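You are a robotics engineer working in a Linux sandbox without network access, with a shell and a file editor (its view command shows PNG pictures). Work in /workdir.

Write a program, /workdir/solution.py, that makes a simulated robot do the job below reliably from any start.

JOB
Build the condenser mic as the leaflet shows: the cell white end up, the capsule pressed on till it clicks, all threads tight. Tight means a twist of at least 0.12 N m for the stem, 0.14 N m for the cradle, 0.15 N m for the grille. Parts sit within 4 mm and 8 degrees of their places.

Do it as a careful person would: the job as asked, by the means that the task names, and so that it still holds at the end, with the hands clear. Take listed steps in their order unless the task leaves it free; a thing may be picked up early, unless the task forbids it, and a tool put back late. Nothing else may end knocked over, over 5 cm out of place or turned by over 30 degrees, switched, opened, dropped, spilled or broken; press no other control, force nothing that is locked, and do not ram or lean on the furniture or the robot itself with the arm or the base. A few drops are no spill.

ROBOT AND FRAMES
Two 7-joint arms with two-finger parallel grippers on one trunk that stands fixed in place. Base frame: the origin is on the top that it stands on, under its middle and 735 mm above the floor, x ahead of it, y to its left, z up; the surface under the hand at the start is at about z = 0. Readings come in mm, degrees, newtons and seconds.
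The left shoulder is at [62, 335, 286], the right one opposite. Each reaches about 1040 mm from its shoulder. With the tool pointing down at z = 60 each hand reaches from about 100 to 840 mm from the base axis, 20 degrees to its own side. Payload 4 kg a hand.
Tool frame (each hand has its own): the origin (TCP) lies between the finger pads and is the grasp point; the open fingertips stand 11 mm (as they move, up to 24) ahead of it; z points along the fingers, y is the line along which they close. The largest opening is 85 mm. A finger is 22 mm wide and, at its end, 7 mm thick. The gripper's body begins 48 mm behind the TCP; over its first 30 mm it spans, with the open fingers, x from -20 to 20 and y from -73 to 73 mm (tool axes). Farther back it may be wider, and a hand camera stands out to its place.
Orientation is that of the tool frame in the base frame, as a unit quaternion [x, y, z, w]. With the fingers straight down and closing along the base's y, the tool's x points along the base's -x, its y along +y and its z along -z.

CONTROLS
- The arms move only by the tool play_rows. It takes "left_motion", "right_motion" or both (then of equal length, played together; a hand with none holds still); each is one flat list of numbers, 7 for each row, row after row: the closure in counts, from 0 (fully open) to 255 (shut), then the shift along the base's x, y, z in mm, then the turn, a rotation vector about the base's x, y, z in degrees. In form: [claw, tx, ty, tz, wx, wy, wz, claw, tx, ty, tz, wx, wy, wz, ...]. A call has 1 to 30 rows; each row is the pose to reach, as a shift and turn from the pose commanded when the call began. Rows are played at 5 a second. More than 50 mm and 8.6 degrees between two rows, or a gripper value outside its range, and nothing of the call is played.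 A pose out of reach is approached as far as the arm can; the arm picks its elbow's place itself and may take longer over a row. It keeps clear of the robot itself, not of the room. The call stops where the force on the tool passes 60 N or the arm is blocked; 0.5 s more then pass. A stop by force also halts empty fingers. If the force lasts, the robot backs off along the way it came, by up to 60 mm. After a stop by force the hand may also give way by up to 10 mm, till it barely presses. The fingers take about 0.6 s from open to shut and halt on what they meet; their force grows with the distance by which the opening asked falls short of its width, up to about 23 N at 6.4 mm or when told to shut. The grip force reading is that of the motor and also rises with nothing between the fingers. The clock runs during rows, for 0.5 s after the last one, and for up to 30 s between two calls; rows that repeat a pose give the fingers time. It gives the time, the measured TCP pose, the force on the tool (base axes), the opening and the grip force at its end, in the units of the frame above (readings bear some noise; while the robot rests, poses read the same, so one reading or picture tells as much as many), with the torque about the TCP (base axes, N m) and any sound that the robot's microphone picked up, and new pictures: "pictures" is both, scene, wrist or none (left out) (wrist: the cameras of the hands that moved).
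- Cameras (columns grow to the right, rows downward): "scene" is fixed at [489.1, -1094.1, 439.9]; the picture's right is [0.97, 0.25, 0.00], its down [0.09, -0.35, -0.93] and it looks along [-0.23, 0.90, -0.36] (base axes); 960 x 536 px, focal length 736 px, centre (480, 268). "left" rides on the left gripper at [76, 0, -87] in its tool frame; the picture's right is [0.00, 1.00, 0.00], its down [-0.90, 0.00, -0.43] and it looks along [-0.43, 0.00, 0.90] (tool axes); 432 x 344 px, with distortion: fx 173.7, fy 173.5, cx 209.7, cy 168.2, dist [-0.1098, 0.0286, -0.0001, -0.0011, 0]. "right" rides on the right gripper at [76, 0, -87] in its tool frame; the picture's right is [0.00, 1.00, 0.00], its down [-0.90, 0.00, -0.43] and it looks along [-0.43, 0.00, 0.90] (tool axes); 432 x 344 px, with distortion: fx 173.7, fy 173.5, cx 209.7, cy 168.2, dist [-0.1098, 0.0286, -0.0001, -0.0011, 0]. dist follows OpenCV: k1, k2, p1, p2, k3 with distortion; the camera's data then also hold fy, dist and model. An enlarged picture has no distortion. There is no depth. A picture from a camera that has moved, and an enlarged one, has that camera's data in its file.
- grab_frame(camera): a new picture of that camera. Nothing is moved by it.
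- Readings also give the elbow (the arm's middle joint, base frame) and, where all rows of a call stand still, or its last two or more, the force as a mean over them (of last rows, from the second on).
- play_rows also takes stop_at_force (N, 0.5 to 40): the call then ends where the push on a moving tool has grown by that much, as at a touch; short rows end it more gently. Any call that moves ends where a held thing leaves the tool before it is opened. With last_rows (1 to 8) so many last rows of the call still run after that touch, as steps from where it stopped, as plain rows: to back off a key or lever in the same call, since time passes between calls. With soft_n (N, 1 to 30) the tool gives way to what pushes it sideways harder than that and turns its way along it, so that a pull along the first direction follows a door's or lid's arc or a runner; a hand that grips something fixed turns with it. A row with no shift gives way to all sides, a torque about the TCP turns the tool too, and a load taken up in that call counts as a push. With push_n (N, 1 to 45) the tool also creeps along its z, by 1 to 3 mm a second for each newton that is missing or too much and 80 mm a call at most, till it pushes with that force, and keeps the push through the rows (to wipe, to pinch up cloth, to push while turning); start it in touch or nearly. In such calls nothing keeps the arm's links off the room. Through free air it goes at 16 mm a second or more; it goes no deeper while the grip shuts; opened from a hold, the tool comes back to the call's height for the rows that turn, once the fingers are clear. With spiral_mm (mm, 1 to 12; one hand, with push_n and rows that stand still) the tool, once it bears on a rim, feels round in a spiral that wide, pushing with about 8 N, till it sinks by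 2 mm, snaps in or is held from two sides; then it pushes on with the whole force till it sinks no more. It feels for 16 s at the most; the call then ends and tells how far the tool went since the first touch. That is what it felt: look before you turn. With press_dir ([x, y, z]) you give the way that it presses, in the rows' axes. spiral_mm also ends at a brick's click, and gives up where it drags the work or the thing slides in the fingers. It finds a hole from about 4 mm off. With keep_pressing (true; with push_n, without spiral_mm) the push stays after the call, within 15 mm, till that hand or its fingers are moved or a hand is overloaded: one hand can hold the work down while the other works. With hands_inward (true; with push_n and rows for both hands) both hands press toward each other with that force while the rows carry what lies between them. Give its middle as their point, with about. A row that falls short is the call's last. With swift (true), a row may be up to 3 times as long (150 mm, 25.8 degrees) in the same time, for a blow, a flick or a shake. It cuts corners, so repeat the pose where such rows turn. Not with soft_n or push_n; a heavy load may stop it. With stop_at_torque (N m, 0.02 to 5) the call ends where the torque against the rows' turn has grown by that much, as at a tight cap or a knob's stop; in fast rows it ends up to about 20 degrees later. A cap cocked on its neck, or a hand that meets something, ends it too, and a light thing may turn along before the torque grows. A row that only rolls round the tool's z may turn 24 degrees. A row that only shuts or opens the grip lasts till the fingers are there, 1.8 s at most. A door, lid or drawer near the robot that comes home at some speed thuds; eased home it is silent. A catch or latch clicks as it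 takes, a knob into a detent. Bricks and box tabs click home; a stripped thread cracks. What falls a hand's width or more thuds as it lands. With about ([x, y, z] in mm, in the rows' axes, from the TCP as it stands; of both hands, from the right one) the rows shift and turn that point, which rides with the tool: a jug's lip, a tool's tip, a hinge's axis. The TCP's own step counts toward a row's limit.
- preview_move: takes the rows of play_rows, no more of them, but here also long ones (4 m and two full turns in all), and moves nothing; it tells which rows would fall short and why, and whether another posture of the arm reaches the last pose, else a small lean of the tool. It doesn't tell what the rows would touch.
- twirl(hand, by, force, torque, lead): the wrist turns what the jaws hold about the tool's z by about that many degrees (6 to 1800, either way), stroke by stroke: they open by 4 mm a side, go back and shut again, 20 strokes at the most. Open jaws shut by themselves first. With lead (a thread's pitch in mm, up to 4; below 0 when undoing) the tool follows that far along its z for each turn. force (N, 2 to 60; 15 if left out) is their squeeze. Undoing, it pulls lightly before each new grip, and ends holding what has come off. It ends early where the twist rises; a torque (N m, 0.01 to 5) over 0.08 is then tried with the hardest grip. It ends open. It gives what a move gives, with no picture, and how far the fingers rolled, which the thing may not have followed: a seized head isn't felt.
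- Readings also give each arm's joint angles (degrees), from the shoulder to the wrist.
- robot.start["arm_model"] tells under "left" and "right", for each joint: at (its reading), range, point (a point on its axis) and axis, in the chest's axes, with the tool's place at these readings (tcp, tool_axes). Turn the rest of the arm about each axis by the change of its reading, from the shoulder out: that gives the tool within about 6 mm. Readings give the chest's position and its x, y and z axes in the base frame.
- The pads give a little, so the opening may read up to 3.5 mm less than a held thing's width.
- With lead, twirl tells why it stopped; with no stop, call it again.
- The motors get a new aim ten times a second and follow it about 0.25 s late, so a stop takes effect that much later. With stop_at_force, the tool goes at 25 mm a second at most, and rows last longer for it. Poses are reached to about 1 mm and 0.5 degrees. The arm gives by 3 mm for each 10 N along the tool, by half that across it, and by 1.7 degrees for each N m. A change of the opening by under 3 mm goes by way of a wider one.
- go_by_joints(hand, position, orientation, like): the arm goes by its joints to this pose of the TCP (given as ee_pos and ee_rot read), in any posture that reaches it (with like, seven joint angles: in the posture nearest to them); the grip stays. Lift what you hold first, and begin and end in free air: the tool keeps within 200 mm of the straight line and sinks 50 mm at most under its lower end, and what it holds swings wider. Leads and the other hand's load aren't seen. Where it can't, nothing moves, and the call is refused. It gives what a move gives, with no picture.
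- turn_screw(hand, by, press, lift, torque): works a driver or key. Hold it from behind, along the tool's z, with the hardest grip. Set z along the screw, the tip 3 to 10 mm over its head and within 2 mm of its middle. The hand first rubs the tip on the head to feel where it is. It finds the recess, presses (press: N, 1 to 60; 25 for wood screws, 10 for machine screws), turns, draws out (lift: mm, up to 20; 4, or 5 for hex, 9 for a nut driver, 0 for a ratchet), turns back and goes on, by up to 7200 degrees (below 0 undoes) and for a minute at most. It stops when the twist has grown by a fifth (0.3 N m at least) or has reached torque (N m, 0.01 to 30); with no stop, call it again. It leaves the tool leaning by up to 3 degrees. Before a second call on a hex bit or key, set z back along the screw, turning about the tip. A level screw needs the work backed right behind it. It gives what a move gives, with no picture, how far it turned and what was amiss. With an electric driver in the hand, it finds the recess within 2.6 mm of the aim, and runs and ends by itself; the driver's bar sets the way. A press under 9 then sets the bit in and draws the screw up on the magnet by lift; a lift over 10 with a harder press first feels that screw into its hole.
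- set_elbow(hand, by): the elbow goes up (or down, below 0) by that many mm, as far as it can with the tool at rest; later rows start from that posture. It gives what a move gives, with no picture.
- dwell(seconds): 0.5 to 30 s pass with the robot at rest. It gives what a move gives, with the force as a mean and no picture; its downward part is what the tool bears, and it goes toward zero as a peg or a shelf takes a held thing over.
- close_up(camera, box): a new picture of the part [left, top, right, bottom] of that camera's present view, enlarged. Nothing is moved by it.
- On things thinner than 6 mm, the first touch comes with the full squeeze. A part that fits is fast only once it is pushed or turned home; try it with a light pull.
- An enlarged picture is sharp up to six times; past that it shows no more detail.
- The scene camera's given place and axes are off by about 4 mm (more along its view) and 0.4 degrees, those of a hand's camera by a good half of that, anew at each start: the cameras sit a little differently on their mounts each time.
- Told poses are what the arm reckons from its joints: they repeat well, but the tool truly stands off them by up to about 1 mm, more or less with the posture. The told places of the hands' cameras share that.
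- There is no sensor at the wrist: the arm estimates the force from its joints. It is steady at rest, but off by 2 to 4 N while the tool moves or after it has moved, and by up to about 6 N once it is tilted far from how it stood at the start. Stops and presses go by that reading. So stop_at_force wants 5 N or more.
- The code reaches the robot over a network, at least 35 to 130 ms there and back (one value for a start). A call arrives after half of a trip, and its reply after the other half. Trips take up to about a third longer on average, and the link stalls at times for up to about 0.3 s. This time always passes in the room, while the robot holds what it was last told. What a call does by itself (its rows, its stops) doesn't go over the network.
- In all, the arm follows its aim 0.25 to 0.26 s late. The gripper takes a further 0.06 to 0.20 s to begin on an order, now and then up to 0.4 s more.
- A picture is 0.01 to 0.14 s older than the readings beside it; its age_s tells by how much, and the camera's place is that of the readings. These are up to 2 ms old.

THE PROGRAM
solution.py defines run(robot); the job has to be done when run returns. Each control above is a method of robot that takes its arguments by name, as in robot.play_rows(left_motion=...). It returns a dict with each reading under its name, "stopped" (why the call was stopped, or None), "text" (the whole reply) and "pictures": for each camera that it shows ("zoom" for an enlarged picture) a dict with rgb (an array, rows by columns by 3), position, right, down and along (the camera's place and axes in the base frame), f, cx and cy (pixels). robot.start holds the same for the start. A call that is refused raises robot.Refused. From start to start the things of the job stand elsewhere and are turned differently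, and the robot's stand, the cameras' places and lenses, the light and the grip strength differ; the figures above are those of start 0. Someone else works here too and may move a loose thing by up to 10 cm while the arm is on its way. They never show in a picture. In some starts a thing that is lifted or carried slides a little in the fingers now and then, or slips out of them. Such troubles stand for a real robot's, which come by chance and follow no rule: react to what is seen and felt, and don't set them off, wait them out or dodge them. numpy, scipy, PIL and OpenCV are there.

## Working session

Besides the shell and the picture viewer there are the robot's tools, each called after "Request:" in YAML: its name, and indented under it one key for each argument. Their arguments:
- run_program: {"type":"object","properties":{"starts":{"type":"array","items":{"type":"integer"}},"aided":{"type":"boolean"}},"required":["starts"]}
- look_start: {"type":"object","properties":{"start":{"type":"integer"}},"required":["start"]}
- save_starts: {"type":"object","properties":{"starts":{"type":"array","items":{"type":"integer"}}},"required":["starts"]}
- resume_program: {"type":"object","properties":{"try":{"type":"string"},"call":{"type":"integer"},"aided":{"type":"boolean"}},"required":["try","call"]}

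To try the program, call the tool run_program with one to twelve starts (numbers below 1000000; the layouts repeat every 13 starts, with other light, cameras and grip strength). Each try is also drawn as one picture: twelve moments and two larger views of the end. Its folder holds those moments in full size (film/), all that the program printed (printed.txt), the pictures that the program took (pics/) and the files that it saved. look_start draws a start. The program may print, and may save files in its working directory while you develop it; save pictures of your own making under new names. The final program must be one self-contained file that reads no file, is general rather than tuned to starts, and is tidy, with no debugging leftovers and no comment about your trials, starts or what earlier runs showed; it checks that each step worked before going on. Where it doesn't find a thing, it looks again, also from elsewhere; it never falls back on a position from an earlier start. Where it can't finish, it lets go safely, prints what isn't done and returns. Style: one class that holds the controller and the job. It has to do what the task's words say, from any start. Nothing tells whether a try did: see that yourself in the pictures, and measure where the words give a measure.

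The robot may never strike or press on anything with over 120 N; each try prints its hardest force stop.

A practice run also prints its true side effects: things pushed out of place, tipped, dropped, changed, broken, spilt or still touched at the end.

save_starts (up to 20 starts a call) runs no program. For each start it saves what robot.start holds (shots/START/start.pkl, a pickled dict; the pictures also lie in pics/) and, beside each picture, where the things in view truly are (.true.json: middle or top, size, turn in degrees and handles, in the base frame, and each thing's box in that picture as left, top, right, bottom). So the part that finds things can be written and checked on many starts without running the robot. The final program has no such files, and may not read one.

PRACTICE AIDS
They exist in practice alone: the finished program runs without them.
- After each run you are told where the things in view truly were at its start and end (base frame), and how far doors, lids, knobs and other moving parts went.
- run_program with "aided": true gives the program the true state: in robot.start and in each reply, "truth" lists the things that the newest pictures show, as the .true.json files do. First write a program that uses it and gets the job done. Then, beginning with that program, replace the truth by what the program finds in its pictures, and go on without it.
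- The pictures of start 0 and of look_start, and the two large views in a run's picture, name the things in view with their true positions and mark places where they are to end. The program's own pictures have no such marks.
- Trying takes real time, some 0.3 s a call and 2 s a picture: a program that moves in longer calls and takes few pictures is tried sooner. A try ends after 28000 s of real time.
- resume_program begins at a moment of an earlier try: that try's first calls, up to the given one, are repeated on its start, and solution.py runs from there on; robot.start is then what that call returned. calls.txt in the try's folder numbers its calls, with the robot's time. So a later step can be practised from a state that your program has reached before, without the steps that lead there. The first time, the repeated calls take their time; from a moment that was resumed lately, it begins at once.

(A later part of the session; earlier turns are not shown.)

```bash
cd /workdir/dev; wc -l src/*.py; cat dbgrun.py; tail -n 30 ../runs/019_start10/log.txt; tail -n 12 ../runs/019_start1/log.txt
```

```text
   27 src/10_head.py
   99 src/20_kit.py
  197 src/30_geometry.py
  178 src/40_shapes.py
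   86 src/45_sight.py
  214 src/47_find.py
   58 src/48_grasps.py
  305 src/50_motion.py
  186 src/60_look.py
  171 src/70_handle.py
  218 src/80_job.py
 1739 total
"""development harness: logs to a file, saves fits as pictures"""
import sys,time,pickle,traceback,os; sys.path.insert(0,'/workdir/dev')
import importlib.util, shutil
shutil.copy(os.environ.get('MIC','/workdir/dev/mic.py'),'mic_used.py')
spec=importlib.util.spec_from_file_location('mic','mic_used.py'); mic=importlib.util.module_from_spec(spec); sys.modules['mic']=mic; spec.loader.exec_module(mic)
from mic import *
np.set_printoptions(precision=2,suppress=True,linewidth=400,legacy='1.25')
NAME={'trim ring':'ring','pop filter':'filter'}
def short(n): n=n.replace('microphone ',''); return NAME.get(n,n)
class Dev(MicBuilder):
    def __init__(s,robot):
        s.f=open('log.txt','w'); s.t0=time.time(); s.n=0; s.T={}; s.k=0; s.fits=[]; s.shots=[]; super().__init__(robot); os.makedirs('fit',exist_ok=True)
        orig=mic.refine
        def refine(thing,views,slack,*a,**k):
            g=orig(thing,views,slack,*a,**k); g.views=views; g.guess=thing; return g
        mic.refine=refine
        for name in ('fit_in_hand','fit_at_rest'):
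            def wrap(f=getattr(mic,name),name=name):
                def g(*a,**k):
                    r=f(*a,**k); s.show(name,r,a[0]); return r
                return g
            setattr(mic,name,wrap())
        ov=mic.view_of
        def view_of(p,*a):
            v=ov(p,*a); v.rgb=p['rgb']; v.call=s.n; return v
        mic.view_of=view_of
    def show(s,tag,g,guess):
        ims=[]
        for v in g.views[:3]:
            im=(v.rgb*(1-.3*v.blind[...,None])).astype(np.uint8)
            p,_=edges_of(g.name,(v.eye-g.base)@g.axes,2.0)
            for u in project(v,placed(p,g.base,g.axes)):
                if np.all(np.abs(u)<5000): cv2.circle(im,tuple(np.round(u*16).astype(int)),12,(255,0,255),-1,cv2.LINE_AA,4)
            cv2.putText(im,f'{s.n} {tag} {g.name} {g.support:.2f}',(4,16),0,.5,(255,255,0)); ims.append(im)
        cv2.imwrite(f'fit/{s.n:04d}_{tag}_{g.name}.jpg',np.hstack(ims)[...,::-1])
        d=end_of(g)[0]-end_of(guess)[0]; t=s.T.get(g.name); e=''
        if t and t['call']>=s.n-2: e=f"truth err {middle_of(g)-t['centre']} tilt {t['tilt']}"
        s.log(' ',tag,g.name,f'sup {g.support:.2f} d',d,f'rot {angle_between(end_of(g)[1],end_of(guess)[1]):.1f} tilt {angle_between(end_of(g)[1],UP):.1f}',e)
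    def call(s,c,**k):
        s.n+=1; r=super().call(c,**k)
        for t in r.get('truth',[]): s.T[short(t['name'])]=dict(t,call=s.n)
        extra=[l for l in r['text'].splitlines() if l.startswith('heard') or 'out of reach' in l]
        if extra or r['stopped']: s.log('  !',c,r['stopped'],extra,{h:s.force(h).round(1).tolist() for h in HANDS if h+'_motion' in k})
        return r
    def snap(s,h,*a,**k):
        v=super().snap(h,*a,**k)
        s.shots.append(dict(call=s.n,hand=h,tool=s.pose(h),opening=s.opening(h),eye=v.eye,axes=v.axes,f=v.f,centre=v.centre,load=s.load[h] and thing_at(s.load[h].name,s.load[h].base,s.load[h].axes),truth={k:t for k,t in s.T.items() if t['call']==s.n})); return v
    def log(s,*a): print(f"[{s.n} t={s.state['time_s']:.0f} rt={time.time()-s.t0:.0f}]",*a,file=s.f,flush=True)
    def note(s,g):
        ok=super().note(g)
        if g is None: s.log('  note None')
        elif len(g.views)>3 or not ok:
            t=s.T.get(g.name); s.log('  note',g.name,ok,f'{g.support:.2f}',((middle_of(g)-s.board.base)@s.board.axes).round(),f'tilt {angle_between(end_of(g)[1],UP):.0f}',t and middle_of(g)-t['centre'])
        return ok
    def plan_for(s,n):
        p=super().plan_for(n); T=s.things[n]
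        s.log(f"PLAN {n} {p.hand} cost {p.cost:.0f} tilt {angle_between((T.axes@p.grasp[1])[:,2],-UP):.0f} slant {angle_between(p.grasp[1][:,2],-UP):.0f}",'' if not p.goal else (((p.goal.base-s.board.base)@s.board.axes).round(),p.goal.axes[:,2].round(1))); return p
    def check_mount(s,h,n,*a,**k):
        old=s.things[n]; old=thing_at(n,old.base,old.axes); r=super().check_mount(h,n,*a,**k); s.show('mount',s.things[n],old); return r
    def close_on(s,h,n):
        f=s.force(h)
        try: super().close_on(h,n)
        finally: s.log('  closed',h,n,s.opening(h),s.state[h+'_grasp_force'],'dF',s.force(h)-f) if n not in s.put_on or n=='body' else 0
def run(robot,cls=Dev):
    m=cls(robot)
    try: m.build()
    except Exception: m.log(traceback.format_exc()); print(traceback.format_exc()[-300:])
    finally:
        m.log('END',m.put_on); pickle.dump(m.shots,open('shots.pkl','wb')); print('put on',len(m.put_on),'t',m.state['time_s'])
[135 t=180 rt=366] inspect stem [-0.01 -0.28  1.5 ] 0.618345977983414
[135 t=180 rt=369] PLAN cradle right cost 58 tilt 15 slant 15 (array([-140.,   30.,    9.]), array([0., 0., 1.]))
[138 t=187 rt=374]   fit_at_rest cradle sup 0.61 d [-1.   -1.15  0.02] rot 0.0 tilt 0.0 truth err [ 0.75 -0.46 -0.03] tilt 0
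[143 t=190 rt=377]   fit_at_rest cradle sup 0.61 d [-0.06 -0.04  0.06] rot 0.0 tilt 0.0 truth err [ 0.69 -0.5   0.03] tilt 0
[150 t=198 rt=389]   closed right cradle 52.4 27.3 dF [-0.8  0.  -0.5]
[155 t=205 rt=401]   fit_in_hand cradle sup 0.71 d [0.17 0.03 0.82] rot 0.5 tilt 0.6 truth err [-0.13 -0.38  0.35] tilt 0
[160 t=211 rt=410]   ! play_rows stopped in row 9 (right hand): the force on the tool changed by as much as was asked; the commanded pose now lies on the row's line, as far along as the tool got [] {'right': [0.5, -0.6, 3.7]}
[163 t=214 rt=413]   fit_at_rest cradle sup 0.60 d [ 0.42 -0.09  0.03] rot 0.0 tilt 0.0 truth err [0.63 0.49 0.03] tilt 0
[163 t=214 rt=413] PLAN cradle right cost 18 tilt 0 slant 0 
[166 t=217 rt=417]   fit_at_rest cradle sup 0.58 d [-0.62  0.25  0.04] rot 0.0 tilt 0.0 truth err [0.01 0.74 0.06] tilt 0
[168 t=218 rt=419]   fit_at_rest cradle sup 0.57 d [-0.1  -0.11  0.03] rot 0.0 tilt 0.0 truth err [-0.09  0.62  0.1 ] tilt 0
[175 t=225 rt=428]   closed right cradle 53.2 27.8 dF [ 0.3 -0.9 -0.5]
[179 t=237 rt=443]   fit_in_hand cradle sup 0.55 d [-0.07  0.07  0.35] rot 0.4 tilt 0.5 truth err [-0.08 -0.15  0.55] tilt 0
[180 t=237 rt=444]   mount stem sup 0.59 d [-0.49 -0.13  0.  ] rot 0.0 tilt 0.0 truth err [ 0.34  0.5  -0.4 ] tilt 0
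[185 t=241 rt=450]   fit_in_hand cradle sup 0.56 d [ 0.04 -0.   -0.  ] rot 0.0 tilt 0.2 truth err [0.12 0.18 0.84] tilt 0
[190 t=246 rt=457]   ! play_rows stopped in row 7 (right hand): the force on the tool changed by as much as was asked; the commanded pose now lies on the row's line, as far along as the tool got [] {'right': [-0.7, -0.8, 2.9]}
[190 t=246 rt=457] inserted cradle 63.94154285838895 63
[191 t=250 rt=468] stroke cradle 220.0 [ 75.7  43.6  86.  132.4 -53.9  58.4 -47.8] [143.9, -47.0, 585.9] [-1.1 -0.6  2.8] -0.01 [ 336.1 -229.6  107.6]
[196 t=259 rt=482] stroke cradle 167.8 [ 66.   27.8  62.2 131.8 -38.4  41.4 -77.9] [149.9, -150.1, 655.0] [ 0.6 -0.4  1.3] 0.14 [ 336.8 -230.   106.6]
[201 t=268 rt=497] stroke cradle 151.0 [ 55.   21.9  44.9 131.8 -26.6  35.2 -54.9] [158.0, -201.9, 674.0] [ 1.6 -4.5  1.5] 0.1 [ 336.6 -230.5  106.7]
[206 t=277 rt=514] stroke cradle 175.4 [ 72.1  34.5  74.3 132.3 -46.9  47.9 -40.8] [144.0, -102.0, 629.1] [ 1.5 -4.1  2.1] 0.1 [ 336.5 -230.4  106.3]
[211 t=285 rt=527] stroke cradle 165.1 [ 57.2  23.2  48.7 131.9 -30.   36.3 -75.5] [158.0, -191.0, 671.1] [ 2.2 -1.4  2.2] -0.1 [ 336.7 -230.1  105.8]
[216 t=294 rt=545] stroke cradle 159.3 [ 52.   21.4  40.7 132.  -24.5  33.7 -55.3] [161.9, -210.0, 676.1] [ 2.4 -0.5  1.1] 0.15 [ 336.5 -230.3  104.3]
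[221 t=303 rt=564] stroke cradle 168.8 [ 58.7  23.9  50.5 132.1 -31.4  36.3 -50.3] [158.0, -183.8, 668.0] [ 2.2 -1.6  3.3] -0.05 [ 336.3 -230.1  103.8]
[226 t=312 rt=582] stroke cradle 163.5 [ 45.1  20.2  31.7 131.7 -19.5  32.4 -67.5] [170.1, -228.9, 679.0] [ 1.4 -1.7  1.5] 0.06 [ 336.2 -229.7  103.4]
[227 t=313 rt=585] stroke cradle 19.100000000000136 [ 55.4  22.9  45.9 132.  -28.7  35.1 -76.1] [160.9, -195.9, 672.0] [ 2.2 -0.4  1.1] 0.07 [ 336.3 -229.8  103.3]
[276 t=353 rt=657] tight cradle 1444.9000000000012 [ 0.07  0.11  0.02  0.12  0.16  0.18  0.17  0.21  0.23  0.23  0.21  0.22  0.18  0.17  0.08  0.02  0.08  0.01  0.05 -0.05 -0.05 -0.05  0.08  0.09  0.07  0.16  0.16  0.19  0.23  0.21  0.21  0.13  0.16  0.09  0.15  0.2   0.2   0.17  0.1   0.1   0.09  0.17  0.14  0.15  0.29  0.28]
[277 t=354 rt=658] release 0.3
[280 t=356 rt=661] SETBACK the stem is not where it should be
[280 t=356 rt=661] END ['stem', 'cradle']
[306 t=346 rt=650] stroke cradle 220.0 [ 42.2  64.5 -58.   58.8  50.   79.   85.6] [345.0, 83.1, 472.2] [-1.5 -3.  -0.1] 0.17 [ 336.1 -228.6  109.3]
[311 t=356 rt=663] stroke cradle 201.4 [ 43.1  63.3 -54.6  59.   47.5  77.7  92.9] [337.8, 79.9, 479.9] [-0.6 -5.4 -1.2] 0.09 [ 336.4 -228.4  108.2]
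[316 t=367 rt=676] stroke cradle 197.1 [ 41.7  65.2 -59.7  58.9  51.7  79.6  86.1] [349.0, 83.9, 468.0] [-3.1 -3.8  0.9] 0.17 [ 337.1 -228.2  108. ]
[321 t=377 rt=688] stroke cradle 200.5 [ 41.4  65.8 -61.6  59.2  53.7  80.3  90.1] [351.9, 83.8, 462.9] [-0.4 -4.5 -1.1] 0.1 [ 336.1 -228.3  107.5]
[326 t=387 rt=700] stroke cradle 192.4 [ 40.5  68.1 -67.   59.   58.5  82.9  80.8] [360.9, 84.9, 448.1] [-1.8 -3.6  1. ] 0.19 [ 336.4 -228.2  106.5]
[331 t=397 rt=714] stroke cradle 189.7 [ 40.   69.6 -70.4  59.   61.8  84.6  78.6] [367.1, 85.1, 437.8] [-1.4 -3.9  0. ] 0.07 [ 337.  -227.9  105.4]
[336 t=407 rt=727] stroke cradle 188.0 [ 39.7  69.6 -70.3  59.2  61.5  84.2  78. ] [368.0, 87.2, 438.1] [-1.6 -2.8 -1.3] 0.08 [ 337.3 -227.9  104.8]
[337 t=408 rt=728] stroke cradle 0.900000000000091 [ 39.8  69.6 -70.2  59.2  61.4  84.1  78.7] [368.0, 87.2, 438.1] [ 0.1 -2.6 -1.4] 0.1 [ 337.2 -227.9  104.8]
[368 t=435 rt=764] tight cradle 1440.1000000000001 [ 0.1   0.01  0.04 -0.07 -0.14  0.    0.08  0.01  0.08  0.14  0.09  0.09  0.09  0.11  0.1   0.06  0.06  0.02 -0.04  0.1   0.09  0.07  0.07  0.13  0.11  0.1   0.36  0.36]
[369 t=436 rt=765] release 0.48
[372 t=438 rt=768] SETBACK the stem is not where it should be
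[372 t=438 rt=768] END ['stem', 'cradle']
```

```bash
cd /workdir/dev; cat src/10_*.py src/20_*.py src/30_*.py src/48_*.py
```

```text
"""Builds the condenser microphone that the leaflet shows.

One hand does the assembly and finds everything with its own camera: the known shapes of the
parts are fitted to the edges and colours in its pictures. A part that lies, leans or can't be
taken from straight above is first stood up on a free spot. The other hand fetches what the first
can't reach and holds the body while the grille is tightened.

Lengths are in mm, angles in degrees, forces in N, twists in N m.
"""
import functools
import heapq
import itertools
from types import SimpleNamespace as Record

import cv2
import numpy as np
from scipy import ndimage
from scipy.spatial.transform import Rotation

HANDS = ("left", "right")
OTHER = {"left": "right", "right": "left"}
UP = np.array([0.0, 0.0, 1.0])
CORNERS = np.array([(x, y, z) for x in (-1, 1) for y in (-1, 1) for z in (-1, 1)])
OPEN = 85.1
PICTURE = np.array([432, 344])
CAMERA = Record(offset=(75.7, 0, -87.4), turn=(-20, -20, 88.3))  # as drawn, in the tool frame

# ---------------------------------------------------------------------------------------------
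# The kit. A round thing is an outline of (radius, height, finish up to the next corner), from the
# middle of its underside round to the middle of its top. Blocks are (middle, half sizes).
# ---------------------------------------------------------------------------------------------
OUTLINES = {
    "stem": [(0, 12, "bore"), (4.8, 12, "bore"), (4.8, 0, "steel"), (10.3, 0, "steel"),
             (10.3, 12, "steel"), (9.45, 12.4, "steel"), (9.45, 39.5, "steel"), (4, 40.3, "steel"),
             (4, 48.2, "steel"), (3.05, 49, "steel"), (0, 49, None)],
    "cradle": [(4.3, 11, "dark"), (4.3, 0, "dark"), (26.8, 0, "dark"), (26.8, 36, "dark"),
               (21.7, 36, "dark"), (21.7, 11, "dark"), (4.3, 11, None)],
    "body": [(0, 0, "brass"), (21.05, 0, "brass"), (21.05, 69.1, "brass"), (16.5, 70.3, "gold"),
             (16.5, 80.3, "gold"), (7.5, 81, "bore"), (7.5, 40, "bore"), (0, 40, None)],
    "cell": [(0, 0, "steel"), (7.05, 0, "green"), (7.05, 36, "white"), (7.05, 49, "white"),
             (2.7, 49.2, "steel"), (2.7, 50.7, "steel"), (0, 50.7, None)],
    "capsule": [(0, 10, "bore"), (7.5, 10, "bore"), (7.5, 0, "white"), (12.8, 0, "white"),
                (12.8, 9.6, "gold"), (12.95, 17.8, "gold"), (10.65, 19, "gold"), (0, 19, None)],
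    "ring": [(17.3, 0, "red"), (21.55, 0, "red"), (21.55, 3.2, "red"), (17.3, 3.9, "red"),
             (17.3, 0, None)],
    "grille": [(0, 40, "bore"), (16.8, 40, "bore"), (16.8, 0, "steel"), (21.45, 0, "steel"),
               (21.45, 9.5, "steel"), (21.45, 43.3, "steel"), (18.2, 47.2, "steel"), (0, 49, None)],
    "filter": [(0, 3, "dark"), (32, 3, "dark"), (32, 0, "dark"), (36, 0, "dark"), (36, 8, "dark"),
               (32, 8, "dark"), (32, 5, "dark"), (0, 5, None)],
    "foot": [(0, 0, "dark"), (64.3, 0, "dark"), (64.3, 11.2, "dark"), (61, 14, "dark"),
             (11.3, 14, "dark"), (11.3, 18, "dark"), (5, 18, "steel"), (5, 28.5, "steel"),
             (4.1, 29.4, "steel"), (0, 29.4, None)],
}
BLOCKS = {
    "foot": [((0, -49.4, 26), (10.6, 8.4, 13.3)), ((0, -49.4, 39.4), (5.15, 3.15, 0.01))],
    "filter": [((0, -95, 4), (4.6, 59, 2.6))],
    "board": [((0, 0, 4.5), (280, 90, 4.5)), ((220, 45, 22), (15, 13, 13)),
              ((110, -55, 16), (11, 11, 7)), ((245, -45, 13), (6, 25, 4))],
    "leaflet": [((0, 0.5, 148.5), (210, 0.5, 148.5))],
}
LINES = {"fingers": [((x0, side * y0, z0), (x1, side * y1, z1)) for side in (-1, 1)
                     for x0, y0, z0, x1, y1, z1 in ((11.5, 44.15, -25, 11.5, 44.15, 5),
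                                                    (11.5, 49.25, -25, 11.5, 49.25, 5),
                                                    (-11.1, 43, -14, -11.1, 43, 5),
                                                    (-6, 43, 10.45, 6, 43, 10.45),
                                                    (11.5, 44.7, -27.8, 11.5, 48.7, -27.8))],
         "leaflet": [((-201.3, 0, 7.4), (201.3, 0, 7.4))]
                    + [((x, 0, 7.4), (x, 0, 240)) for x in (-201.3, 201.3)]}
SPACING = {"fingers": 1.0, "board": 8.0, "leaflet": 8.0}
# Each finish's tones beside those of the table's wood, and their spread
FINISHES = {
    "wood": ((-0.1, 0, 0), (0.35, 0.035, 0.05)),
    "blue": ((-0.4, -0.33, 0.39), (0.35, 0.045, 0.045)),
    "paper": ((0.2, -0.07, 0.14), (0.3, 0.025, 0.03)),
    "white": ((0.1, -0.09, 0.16), (0.35, 0.05, 0.06)),
    "steel": ((0.1, -0.12, 0.21), (0.4, 0.05, 0.06)),
    "brass": ((-0.1, -0.03, 0.0), (0.5, 0.06, 0.14)),
    "gold": ((-0.25, 0.07, -0.62), (0.45, 0.1, 0.25)),
    "green": ((-0.8, -0.55, -0.1), (0.35, 0.2, 0.18)),
    "red": ((-0.5, 0.9, 0.33), (0.45, 0.3, 0.1)),
    "dark": ((-1.4, -0.12, 0.21), (0.45, 0.06, 0.09)),
    "bore": ((-1.6, 0, -0.1), (0.5, 0.2, 0.4)),
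}
MIRRORS = ("steel", "brass", "gold")
LOOSE = ("cradle", "body", "grille", "cell", "capsule", "ring", "stem")  # the plainest to see first
LEAFLET_LEAN = 29.4
BOARD_HALF = np.array([280.0, 90.0])
BOARD_TOP = 9.0
WALL = 430.0  # nothing reaches farther behind the board's middle line than this

# Where the ring and the pop filter are kept on the board: base and turn
HOLDERS = {"ring": ((245, -45, 17), (0, 0, 0)), "filter": ((220, 49, 163), (90, 0, 0))}
FILTER_TIP = np.array([0.0, -154.0, 4.0])
SOCKET = np.array([0.0, -49.4, 0.0])

# The leaflet's steps: what each part goes on, and how high its lower end stands over the foot's
# underside as it meets that, as it rests on it and in the end.
STEPS = {
    "stem": Record(on="foot", meets=29.4, rests=24, ends=18, pitch=1.5),
    "cradle": Record(on="stem", meets=67, rests=63, ends=58, pitch=1.25),
    "body": Record(on="cradle", meets=94, rests=69, ends=69, pitch=0),
    "cell": Record(on="body", meets=150, rests=111.3, ends=109, pitch=0),
    "capsule": Record(on="body", meets=160, rests=150, ends=150, pitch=0),
    "ring": Record(on="body", meets=150, rests=139, ends=139, pitch=0),
    "grille": Record(on="body", meets=150, rests=146, ends=143, pitch=1.0),
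    "filter": Record(on="foot", meets=39.4, rests=19, ends=19, pitch=0),
}
# How a part is gripped: its width, the stretch of its flank that the pads may hold, and how high
# the fingertips stand on it when it is taken from straight above.
GRIPS = {
    "stem": Record(width=18.9, flank=(13, 39.5), tips=16.8),
    "cradle": Record(width=53.8, flank=(0, 36), tips=16.4),
    "body": Record(width=42.1, flank=(0, 69), tips=41),
    "cell": Record(width=14.1, flank=(0, 49), tips=38.7),
    "capsule": Record(width=25.7, flank=(0, 18), tips=6),
    "ring": Record(width=43.0, flank=(0, 3.5), tips=-0.5),
    "grille": Record(width=42.9, flank=(0, 43), tips=28),
    "filter": Record(width=8.0),
}
PLAY = 12.0  # how much wider than a part the fingers open
HOVER = 65.0  # how far back along the fingers the hand stands for its first close look
LIFT = 50.0
SPINS = 48  # grasps are tried from so many sides
STROKE = 220.0
WRIST_END = 140.0
TIGHT = 0.27
# ---------------------------------------------------------------------------------------------
# Geometry
# ---------------------------------------------------------------------------------------------
def norm(v):
    return np.linalg.norm(v, axis=-1)


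def unit(v):
    v = np.asarray(v, float)
    return v / np.maximum(norm(v), 1e-9)[..., None]


def turn(vector):
    """The matrix of a rotation vector in degrees (or of a stack of them)."""
    return Rotation.from_rotvec(np.array(vector, float), degrees=True).as_matrix()


def turn_between(start, end):
    """The rotation vector that takes the axes `start` to the axes `end`."""
    return Rotation.from_matrix(end @ start.T).as_rotvec(degrees=True)


def angle_between(a, b):
    return np.degrees(np.arccos(np.clip(np.sum(unit(a) * unit(b), -1), -1, 1)))


def turn_onto(start, end):
    """The matrix of the least turn that takes one direction to another."""
    return turn(unit(np.cross(start, end) + 1e-12) * angle_between(start, end)[..., None])


def heading(angle):
    a = np.radians(angle)
    return np.stack([np.cos(a), np.sin(a), 0 * a], -1)


def axes_along(z):
    """Some axes (as columns) whose third is z."""
    z = unit(z)
    helper = np.where(np.abs(z[..., :1]) < 0.9, [1.0, 0, 0], [0, 1.0, 0])
    y = unit(np.cross(z, helper))
    return np.stack([np.cross(y, z), y, z], -1)


def fingers_down(yaw):
    """Tool axes with the fingers down and the camera's side toward the heading `yaw`."""
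    x = heading(np.asarray(yaw, float))
    z = np.broadcast_to(-UP, x.shape)
    return np.stack([x, np.cross(z, x), z], -1)


def box(centre, axes, half):
    return Record(round=False, centre=np.asarray(centre, float), axes=axes, half=np.array(half))


def rod(start, end, radius):
    start, end = np.asarray(start, float), np.asarray(end, float)
    return Record(round=True, centre=(start + end) / 2, axes=axes_along(end - start),
                  half=np.array([radius, radius, norm(end - start) / 2]))


def distance(solid, points):
    """Signed distance of points from a box or a rod."""
    local = (points - solid.centre) @ solid.axes
    if solid.round:
        excess = np.stack([np.hypot(local[..., 0], local[..., 1]), np.abs(local[..., 2])], -1)
        excess -= solid.half[1:]
    else:
        excess = np.abs(local) - solid.half
    return norm(np.maximum(excess, 0)) + np.minimum(excess.max(-1), 0)


def gap(solids, points, radii):
    """The least gap between the solids and a cloud of balls (last axis), for each cloud."""
    least = np.full(points.shape[:-2], 1e3)
    if least.size:
        flat = points.reshape(-1, 3)
        low, high = flat.min(0) - 120, flat.max(0) + 120
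        for solid in solids:
            reach = np.abs(solid.axes) @ solid.half
            if np.all(solid.centre + reach > low) and np.all(solid.centre - reach < high):
                least = np.minimum(least, (distance(solid, points) - radii).min(-1))
    return least


def placed(points, position, axes):
    """Points given in a frame, for a pose of that frame or a stack of poses."""
    return np.asarray(position)[..., None, :] + points @ np.swapaxes(axes, -1, -2)


def tool_poses(held, bases, axes):
    """The tool poses that bring a thing given in the tool frame to a pose or a stack of poses."""
    tool = axes @ held.axes.T
    return bases - tool @ held.base, tool


def tip_reach(opening):
    """How far the fingertips stand ahead of the TCP."""
    return np.sqrt(57.15 ** 2 - (opening / 2 - 5.5) ** 2) - 32.8


def finger_solids(position, axes, opening):
    """The fingers and the palm, as they hide things from the hand's camera."""
    y, tip = opening / 2, tip_reach(opening)
    blocks = [((0, y + 3.5, tip - 19), (11.5, 3.5, 19)), ((0, y + 9, tip - 25), (8, 5, 19)),
              ((0, y + 20, tip - 52), (14, 20, 16)), ((0, 37, -70), (20, 37, 20))]
    return [box(position + axes @ (np.array(centre) * (1, side, 1)), axes, half)
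            for centre, half in blocks for side in (-1, 1)]


def hand_balls(opening):
    """The gripper, its camera and the wrist as balls in the tool frame: x, y, z, radius."""
    y, tip = opening / 2, tip_reach(opening)
    finger = [(x, y + dy, tip, 0) for x in (-11, 0, 11) for dy in (0, 7)]
    finger += [(x, y + 3.5, tip - back, 3.5) for x in (-7.5, 0, 7.5) for back in (4, 11, 19, 28)]
    finger += [(x, y + 7, tip - back, 6.5) for x in (-5, 5) for back in (11, 20, 29, 37)]
    finger += [(x, y + dy, tip - back, 9) for x in (-6, 6) for dy, back in ((9, 44), (18, 47))]
    for t in (0, 0.33, 0.67, 1):
        outer = np.interp(t, (0, 1), (y + 26, 57)), np.interp(t, (0, 1), (tip - 50, -62 - 0.6 * y))
        inner = np.interp(t, (0, 1), (y + 7, 13)), np.interp(t, (0, 1), (tip - 44, -75))
        finger += [(x, *outer, 10) for x in (-6, 6)] + [(x, *inner, 7) for x in (-13, 13)]
    side = finger + [(0, 8, -68, 20), (0, 22, -86, 23), (-42, 7, -95, 16), (-42, 7, -111, 16),
                     (80, 6, -100, 22), (58, 28, -151, 23)]
    middle = [(50, 0, -118, 12), (58, 0, -151, 23), (0, 0, -125, 41), (0, 0, -155, 45)]
    middle += [(0, 0, z, 50) for z in (-190, -230, -270, -310)]
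    balls = np.vstack([side, np.array(side) * [1, -1, 1, 1], middle])
    balls[:, 3] += np.clip(0.07 * (tip - 20 - balls[:, 2]), 0, 8)
    return balls


# ---------------------------------------------------------------------------------------------
# The arms
# ---------------------------------------------------------------------------------------------
def arm_from(model, chest, chest_axes):
    """An arm's joints and tool in the base frame, restated for all joints at zero."""
    arm = Record(points=np.array(model["point"]) @ chest_axes + chest,
                 axes=unit(np.array(model["axis"]) @ chest_axes),
                 tcp=np.array(model["tcp"]) @ chest_axes + chest,
                 tool=(np.array(model["tool_axes"]) @ chest_axes).T,
                 limits=np.array(model["range"]))
    arm.tcp, arm.tool, arm.points, arm.axes = forward(arm, -np.array(model["at"]))
    arm.signs = np.sign([arm.axes[i, 1 if i % 2 else 2] for i in range(7)])
    arm.shoulder = np.append(arm.points[0, :2], arm.points[1, 2])
    arm.lengths = np.diff([arm.points[1, 2], arm.points[3, 2], arm.points[5, 2], arm.tcp[2]])
    return arm


def forward(arm, angles):
    """TCP, tool axes, joint places and joint axes for a posture or a stack of postures."""
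    angles = np.asarray(angles, float)
    rotation = np.broadcast_to(np.eye(3), angles.shape[:-1] + (3, 3))
    shift = np.zeros(angles.shape[:-1] + (3,))
    points, axes = [], []
    for i, (point, axis) in enumerate(zip(arm.points, arm.axes)):
        points.append(rotation @ point + shift)
        axes.append(rotation @ axis)
        rotation = rotation @ turn(angles[..., i, None] * axis)
        shift = points[-1] - rotation @ point
    return rotation @ arm.tcp + shift, rotation @ arm.tool, np.stack(points, -2), np.stack(axes, -2)


def inverse(arm, positions, axes, flipped=False):
    """Elbow-up postures for a stack of tool poses, and how far each stays from the joints' ends."""
    upper, fore, hand = arm.lengths
    aim = np.array(positions, float)
    for _ in range(2):
        wrist = aim - hand * axes[:, :, 2] - arm.shoulder
        span = norm(wrist)
        bend = np.arccos(np.clip((span ** 2 - upper ** 2 - fore ** 2) / (2 * upper * fore), -1, 1))
        swing = np.arctan2(wrist[:, 1], wrist[:, 0])
        lean = (np.arctan2(norm(wrist[:, :2]), wrist[:, 2])
                - np.arctan2(fore * np.sin(bend), upper + fore * np.cos(bend)))
        forearm = Rotation.from_euler("ZY", np.c_[swing, lean + bend]).as_matrix()
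        rest = np.swapaxes(forearm, 1, 2) @ axes @ arm.tool.T
        way = -1 if flipped else 1
        roll = np.arctan2(way * rest[:, 1, 2], way * rest[:, 0, 2])
        pitch = way * np.arccos(np.clip(rest[:, 2, 2], -1, 1))
        twist = np.arctan2(way * rest[:, 2, 1], -way * rest[:, 2, 0])
        angles = np.degrees(np.c_[swing, lean, 0 * lean, bend, roll, pitch, twist]) * arm.signs
        aim += np.clip(positions - forward(arm, angles)[0], -20, 20)
    room = np.minimum(angles - arm.limits[:, 0], arm.limits[:, 1] - angles)
    return angles, (room - [10, 8, 0, 3, 15, 6, 20] - [0, 0, 0, 12, 0, 0, 0]
                    * (angles < 60)).min(1)


def link_balls(points):
    """Centres of balls along the upper arm and the forearm, from the joints' places."""
    t = np.linspace(0, 1, 7)[:, None]
    shoulder, elbow, wrist = (points[..., i, None, :] for i in (1, 3, 5))
    return np.concatenate([shoulder + t[2:] * (elbow - shoulder), elbow + t[1:] * (wrist - elbow)], -2)


TRUNK = [rod((0, 0, 0), (0, 0, 90), 50), box((-29, 0, 96), np.eye(3), (98, 36, 13)),
         rod((-15, 0, 100), (-245, 0, 1100), 30)]
LINK_RADIUS = 55.0


# ---------------------------------------------------------------------------------------------
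# Grasps: stacks of tool poses in a part's frame
# ---------------------------------------------------------------------------------------------
def spun(positions, axes, count):
    """Each pose turned round the z axis in so many steps, along a new last axis of the stack."""
    spins = turn(np.arange(count)[:, None] * 360 / count * UP)
    return np.einsum("sij,...j->...si", spins, positions), spins @ axes[..., None, :, :]


def on_thing(thing, positions, axes):
    """Poses given in a thing's frame, in the base frame."""
    return thing.base + positions @ thing.axes.T, thing.axes @ axes


@functools.cache
def top_grasps(name):
    """The grasps from above with which a part is put on. Only a thread needs them quite straight."""
    tip = tip_reach(GRIPS[name].width)
    if name == "filter":
        axes = np.array([[[1.0, 0, 0], [0, 0, -1], [0, 1, 0]], [[-1, 0, 0], [0, 0, -1], [0, -1, 0]]])
        return np.array([(0, 13 + tip, 4)] * 2), axes
    slants = np.array((0,) if STEPS[name].pitch else (0, -10, 10, -14, 14))[:, None]
    axes = turn(slants * (0, 1, 0)) @ fingers_down(0)
    positions = GRIPS[name].tips * UP - tip * axes[:, :, 2] - slants / 4 * axes[:, :, 0]
    positions, axes = spun(positions, axes, SPINS)
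    return positions.reshape(-1, 3), axes.reshape(-1, 3, 3)


@functools.cache
def slanted_grasps(name):
    """Grasps across a round part's flank from its +x side, and how weak each is.

    Each row has one direction of the hand; its columns are places of the pads on the flank.
    """
    grip, length = GRIPS[name], size_of(name)[1]
    tip, balls = tip_reach(grip.width), hand_balls(grip.width + PLAY)
    heights, depths = grid(np.interp((0.3, 0.5, 0.7, 0.85), (0, 1), grip.flank),
                           (-2.5, 0, 2.5, 5, 9, 15)).reshape(-1, 3).T[:2, :, None]
    axes = np.array([[turn((0, slant, 0)) @ fingers_down(yaw)] * len(depths)
                     for slant in np.arange(0, 181, 7.5) for yaw in (0, 180)])
    positions = heights * UP + (depths - tip) * axes[..., 2]
    flank = np.linspace(*grip.flank, 40)
    line = (flank[:, None] * UP - positions[..., None, :]) @ axes
    on_pad = (np.abs(line[..., 0]) < 10.8) & (np.abs(line[..., 2] - tip + 18.5) < 18.3)
    contact = on_pad.mean(-1) * np.ptp(flank)
    off_balance = np.abs(on_pad @ flank / np.maximum(on_pad.sum(-1), 1) - length / 2)
    free = gap(solids_of(thing_at(name, (0, 0, 0), np.eye(3))), placed(balls[:, :3], positions, axes), balls[:, 3])
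    weakness = 2 * np.maximum(20 - contact, 0) + 2 * np.maximum(8 - depths[:, 0], 0) + off_balance
    return positions, axes, np.where((contact > min(9.5, 0.55 * np.ptp(flank))) & (free > 2), weakness, np.inf)


def centred(held):
    """A part in the tool frame, as the shutting pads leave it."""
    middle, axis = middle_of(held), held.axes[:, 2]
    squared = turn_onto(axis, axis * ((0, 1, 0) if held.name == "filter" else (1, 0, 1)))
    return thing_at(held.name, middle * (1, 0, 1) + squared @ (held.base - middle), squared @ held.axes)
```

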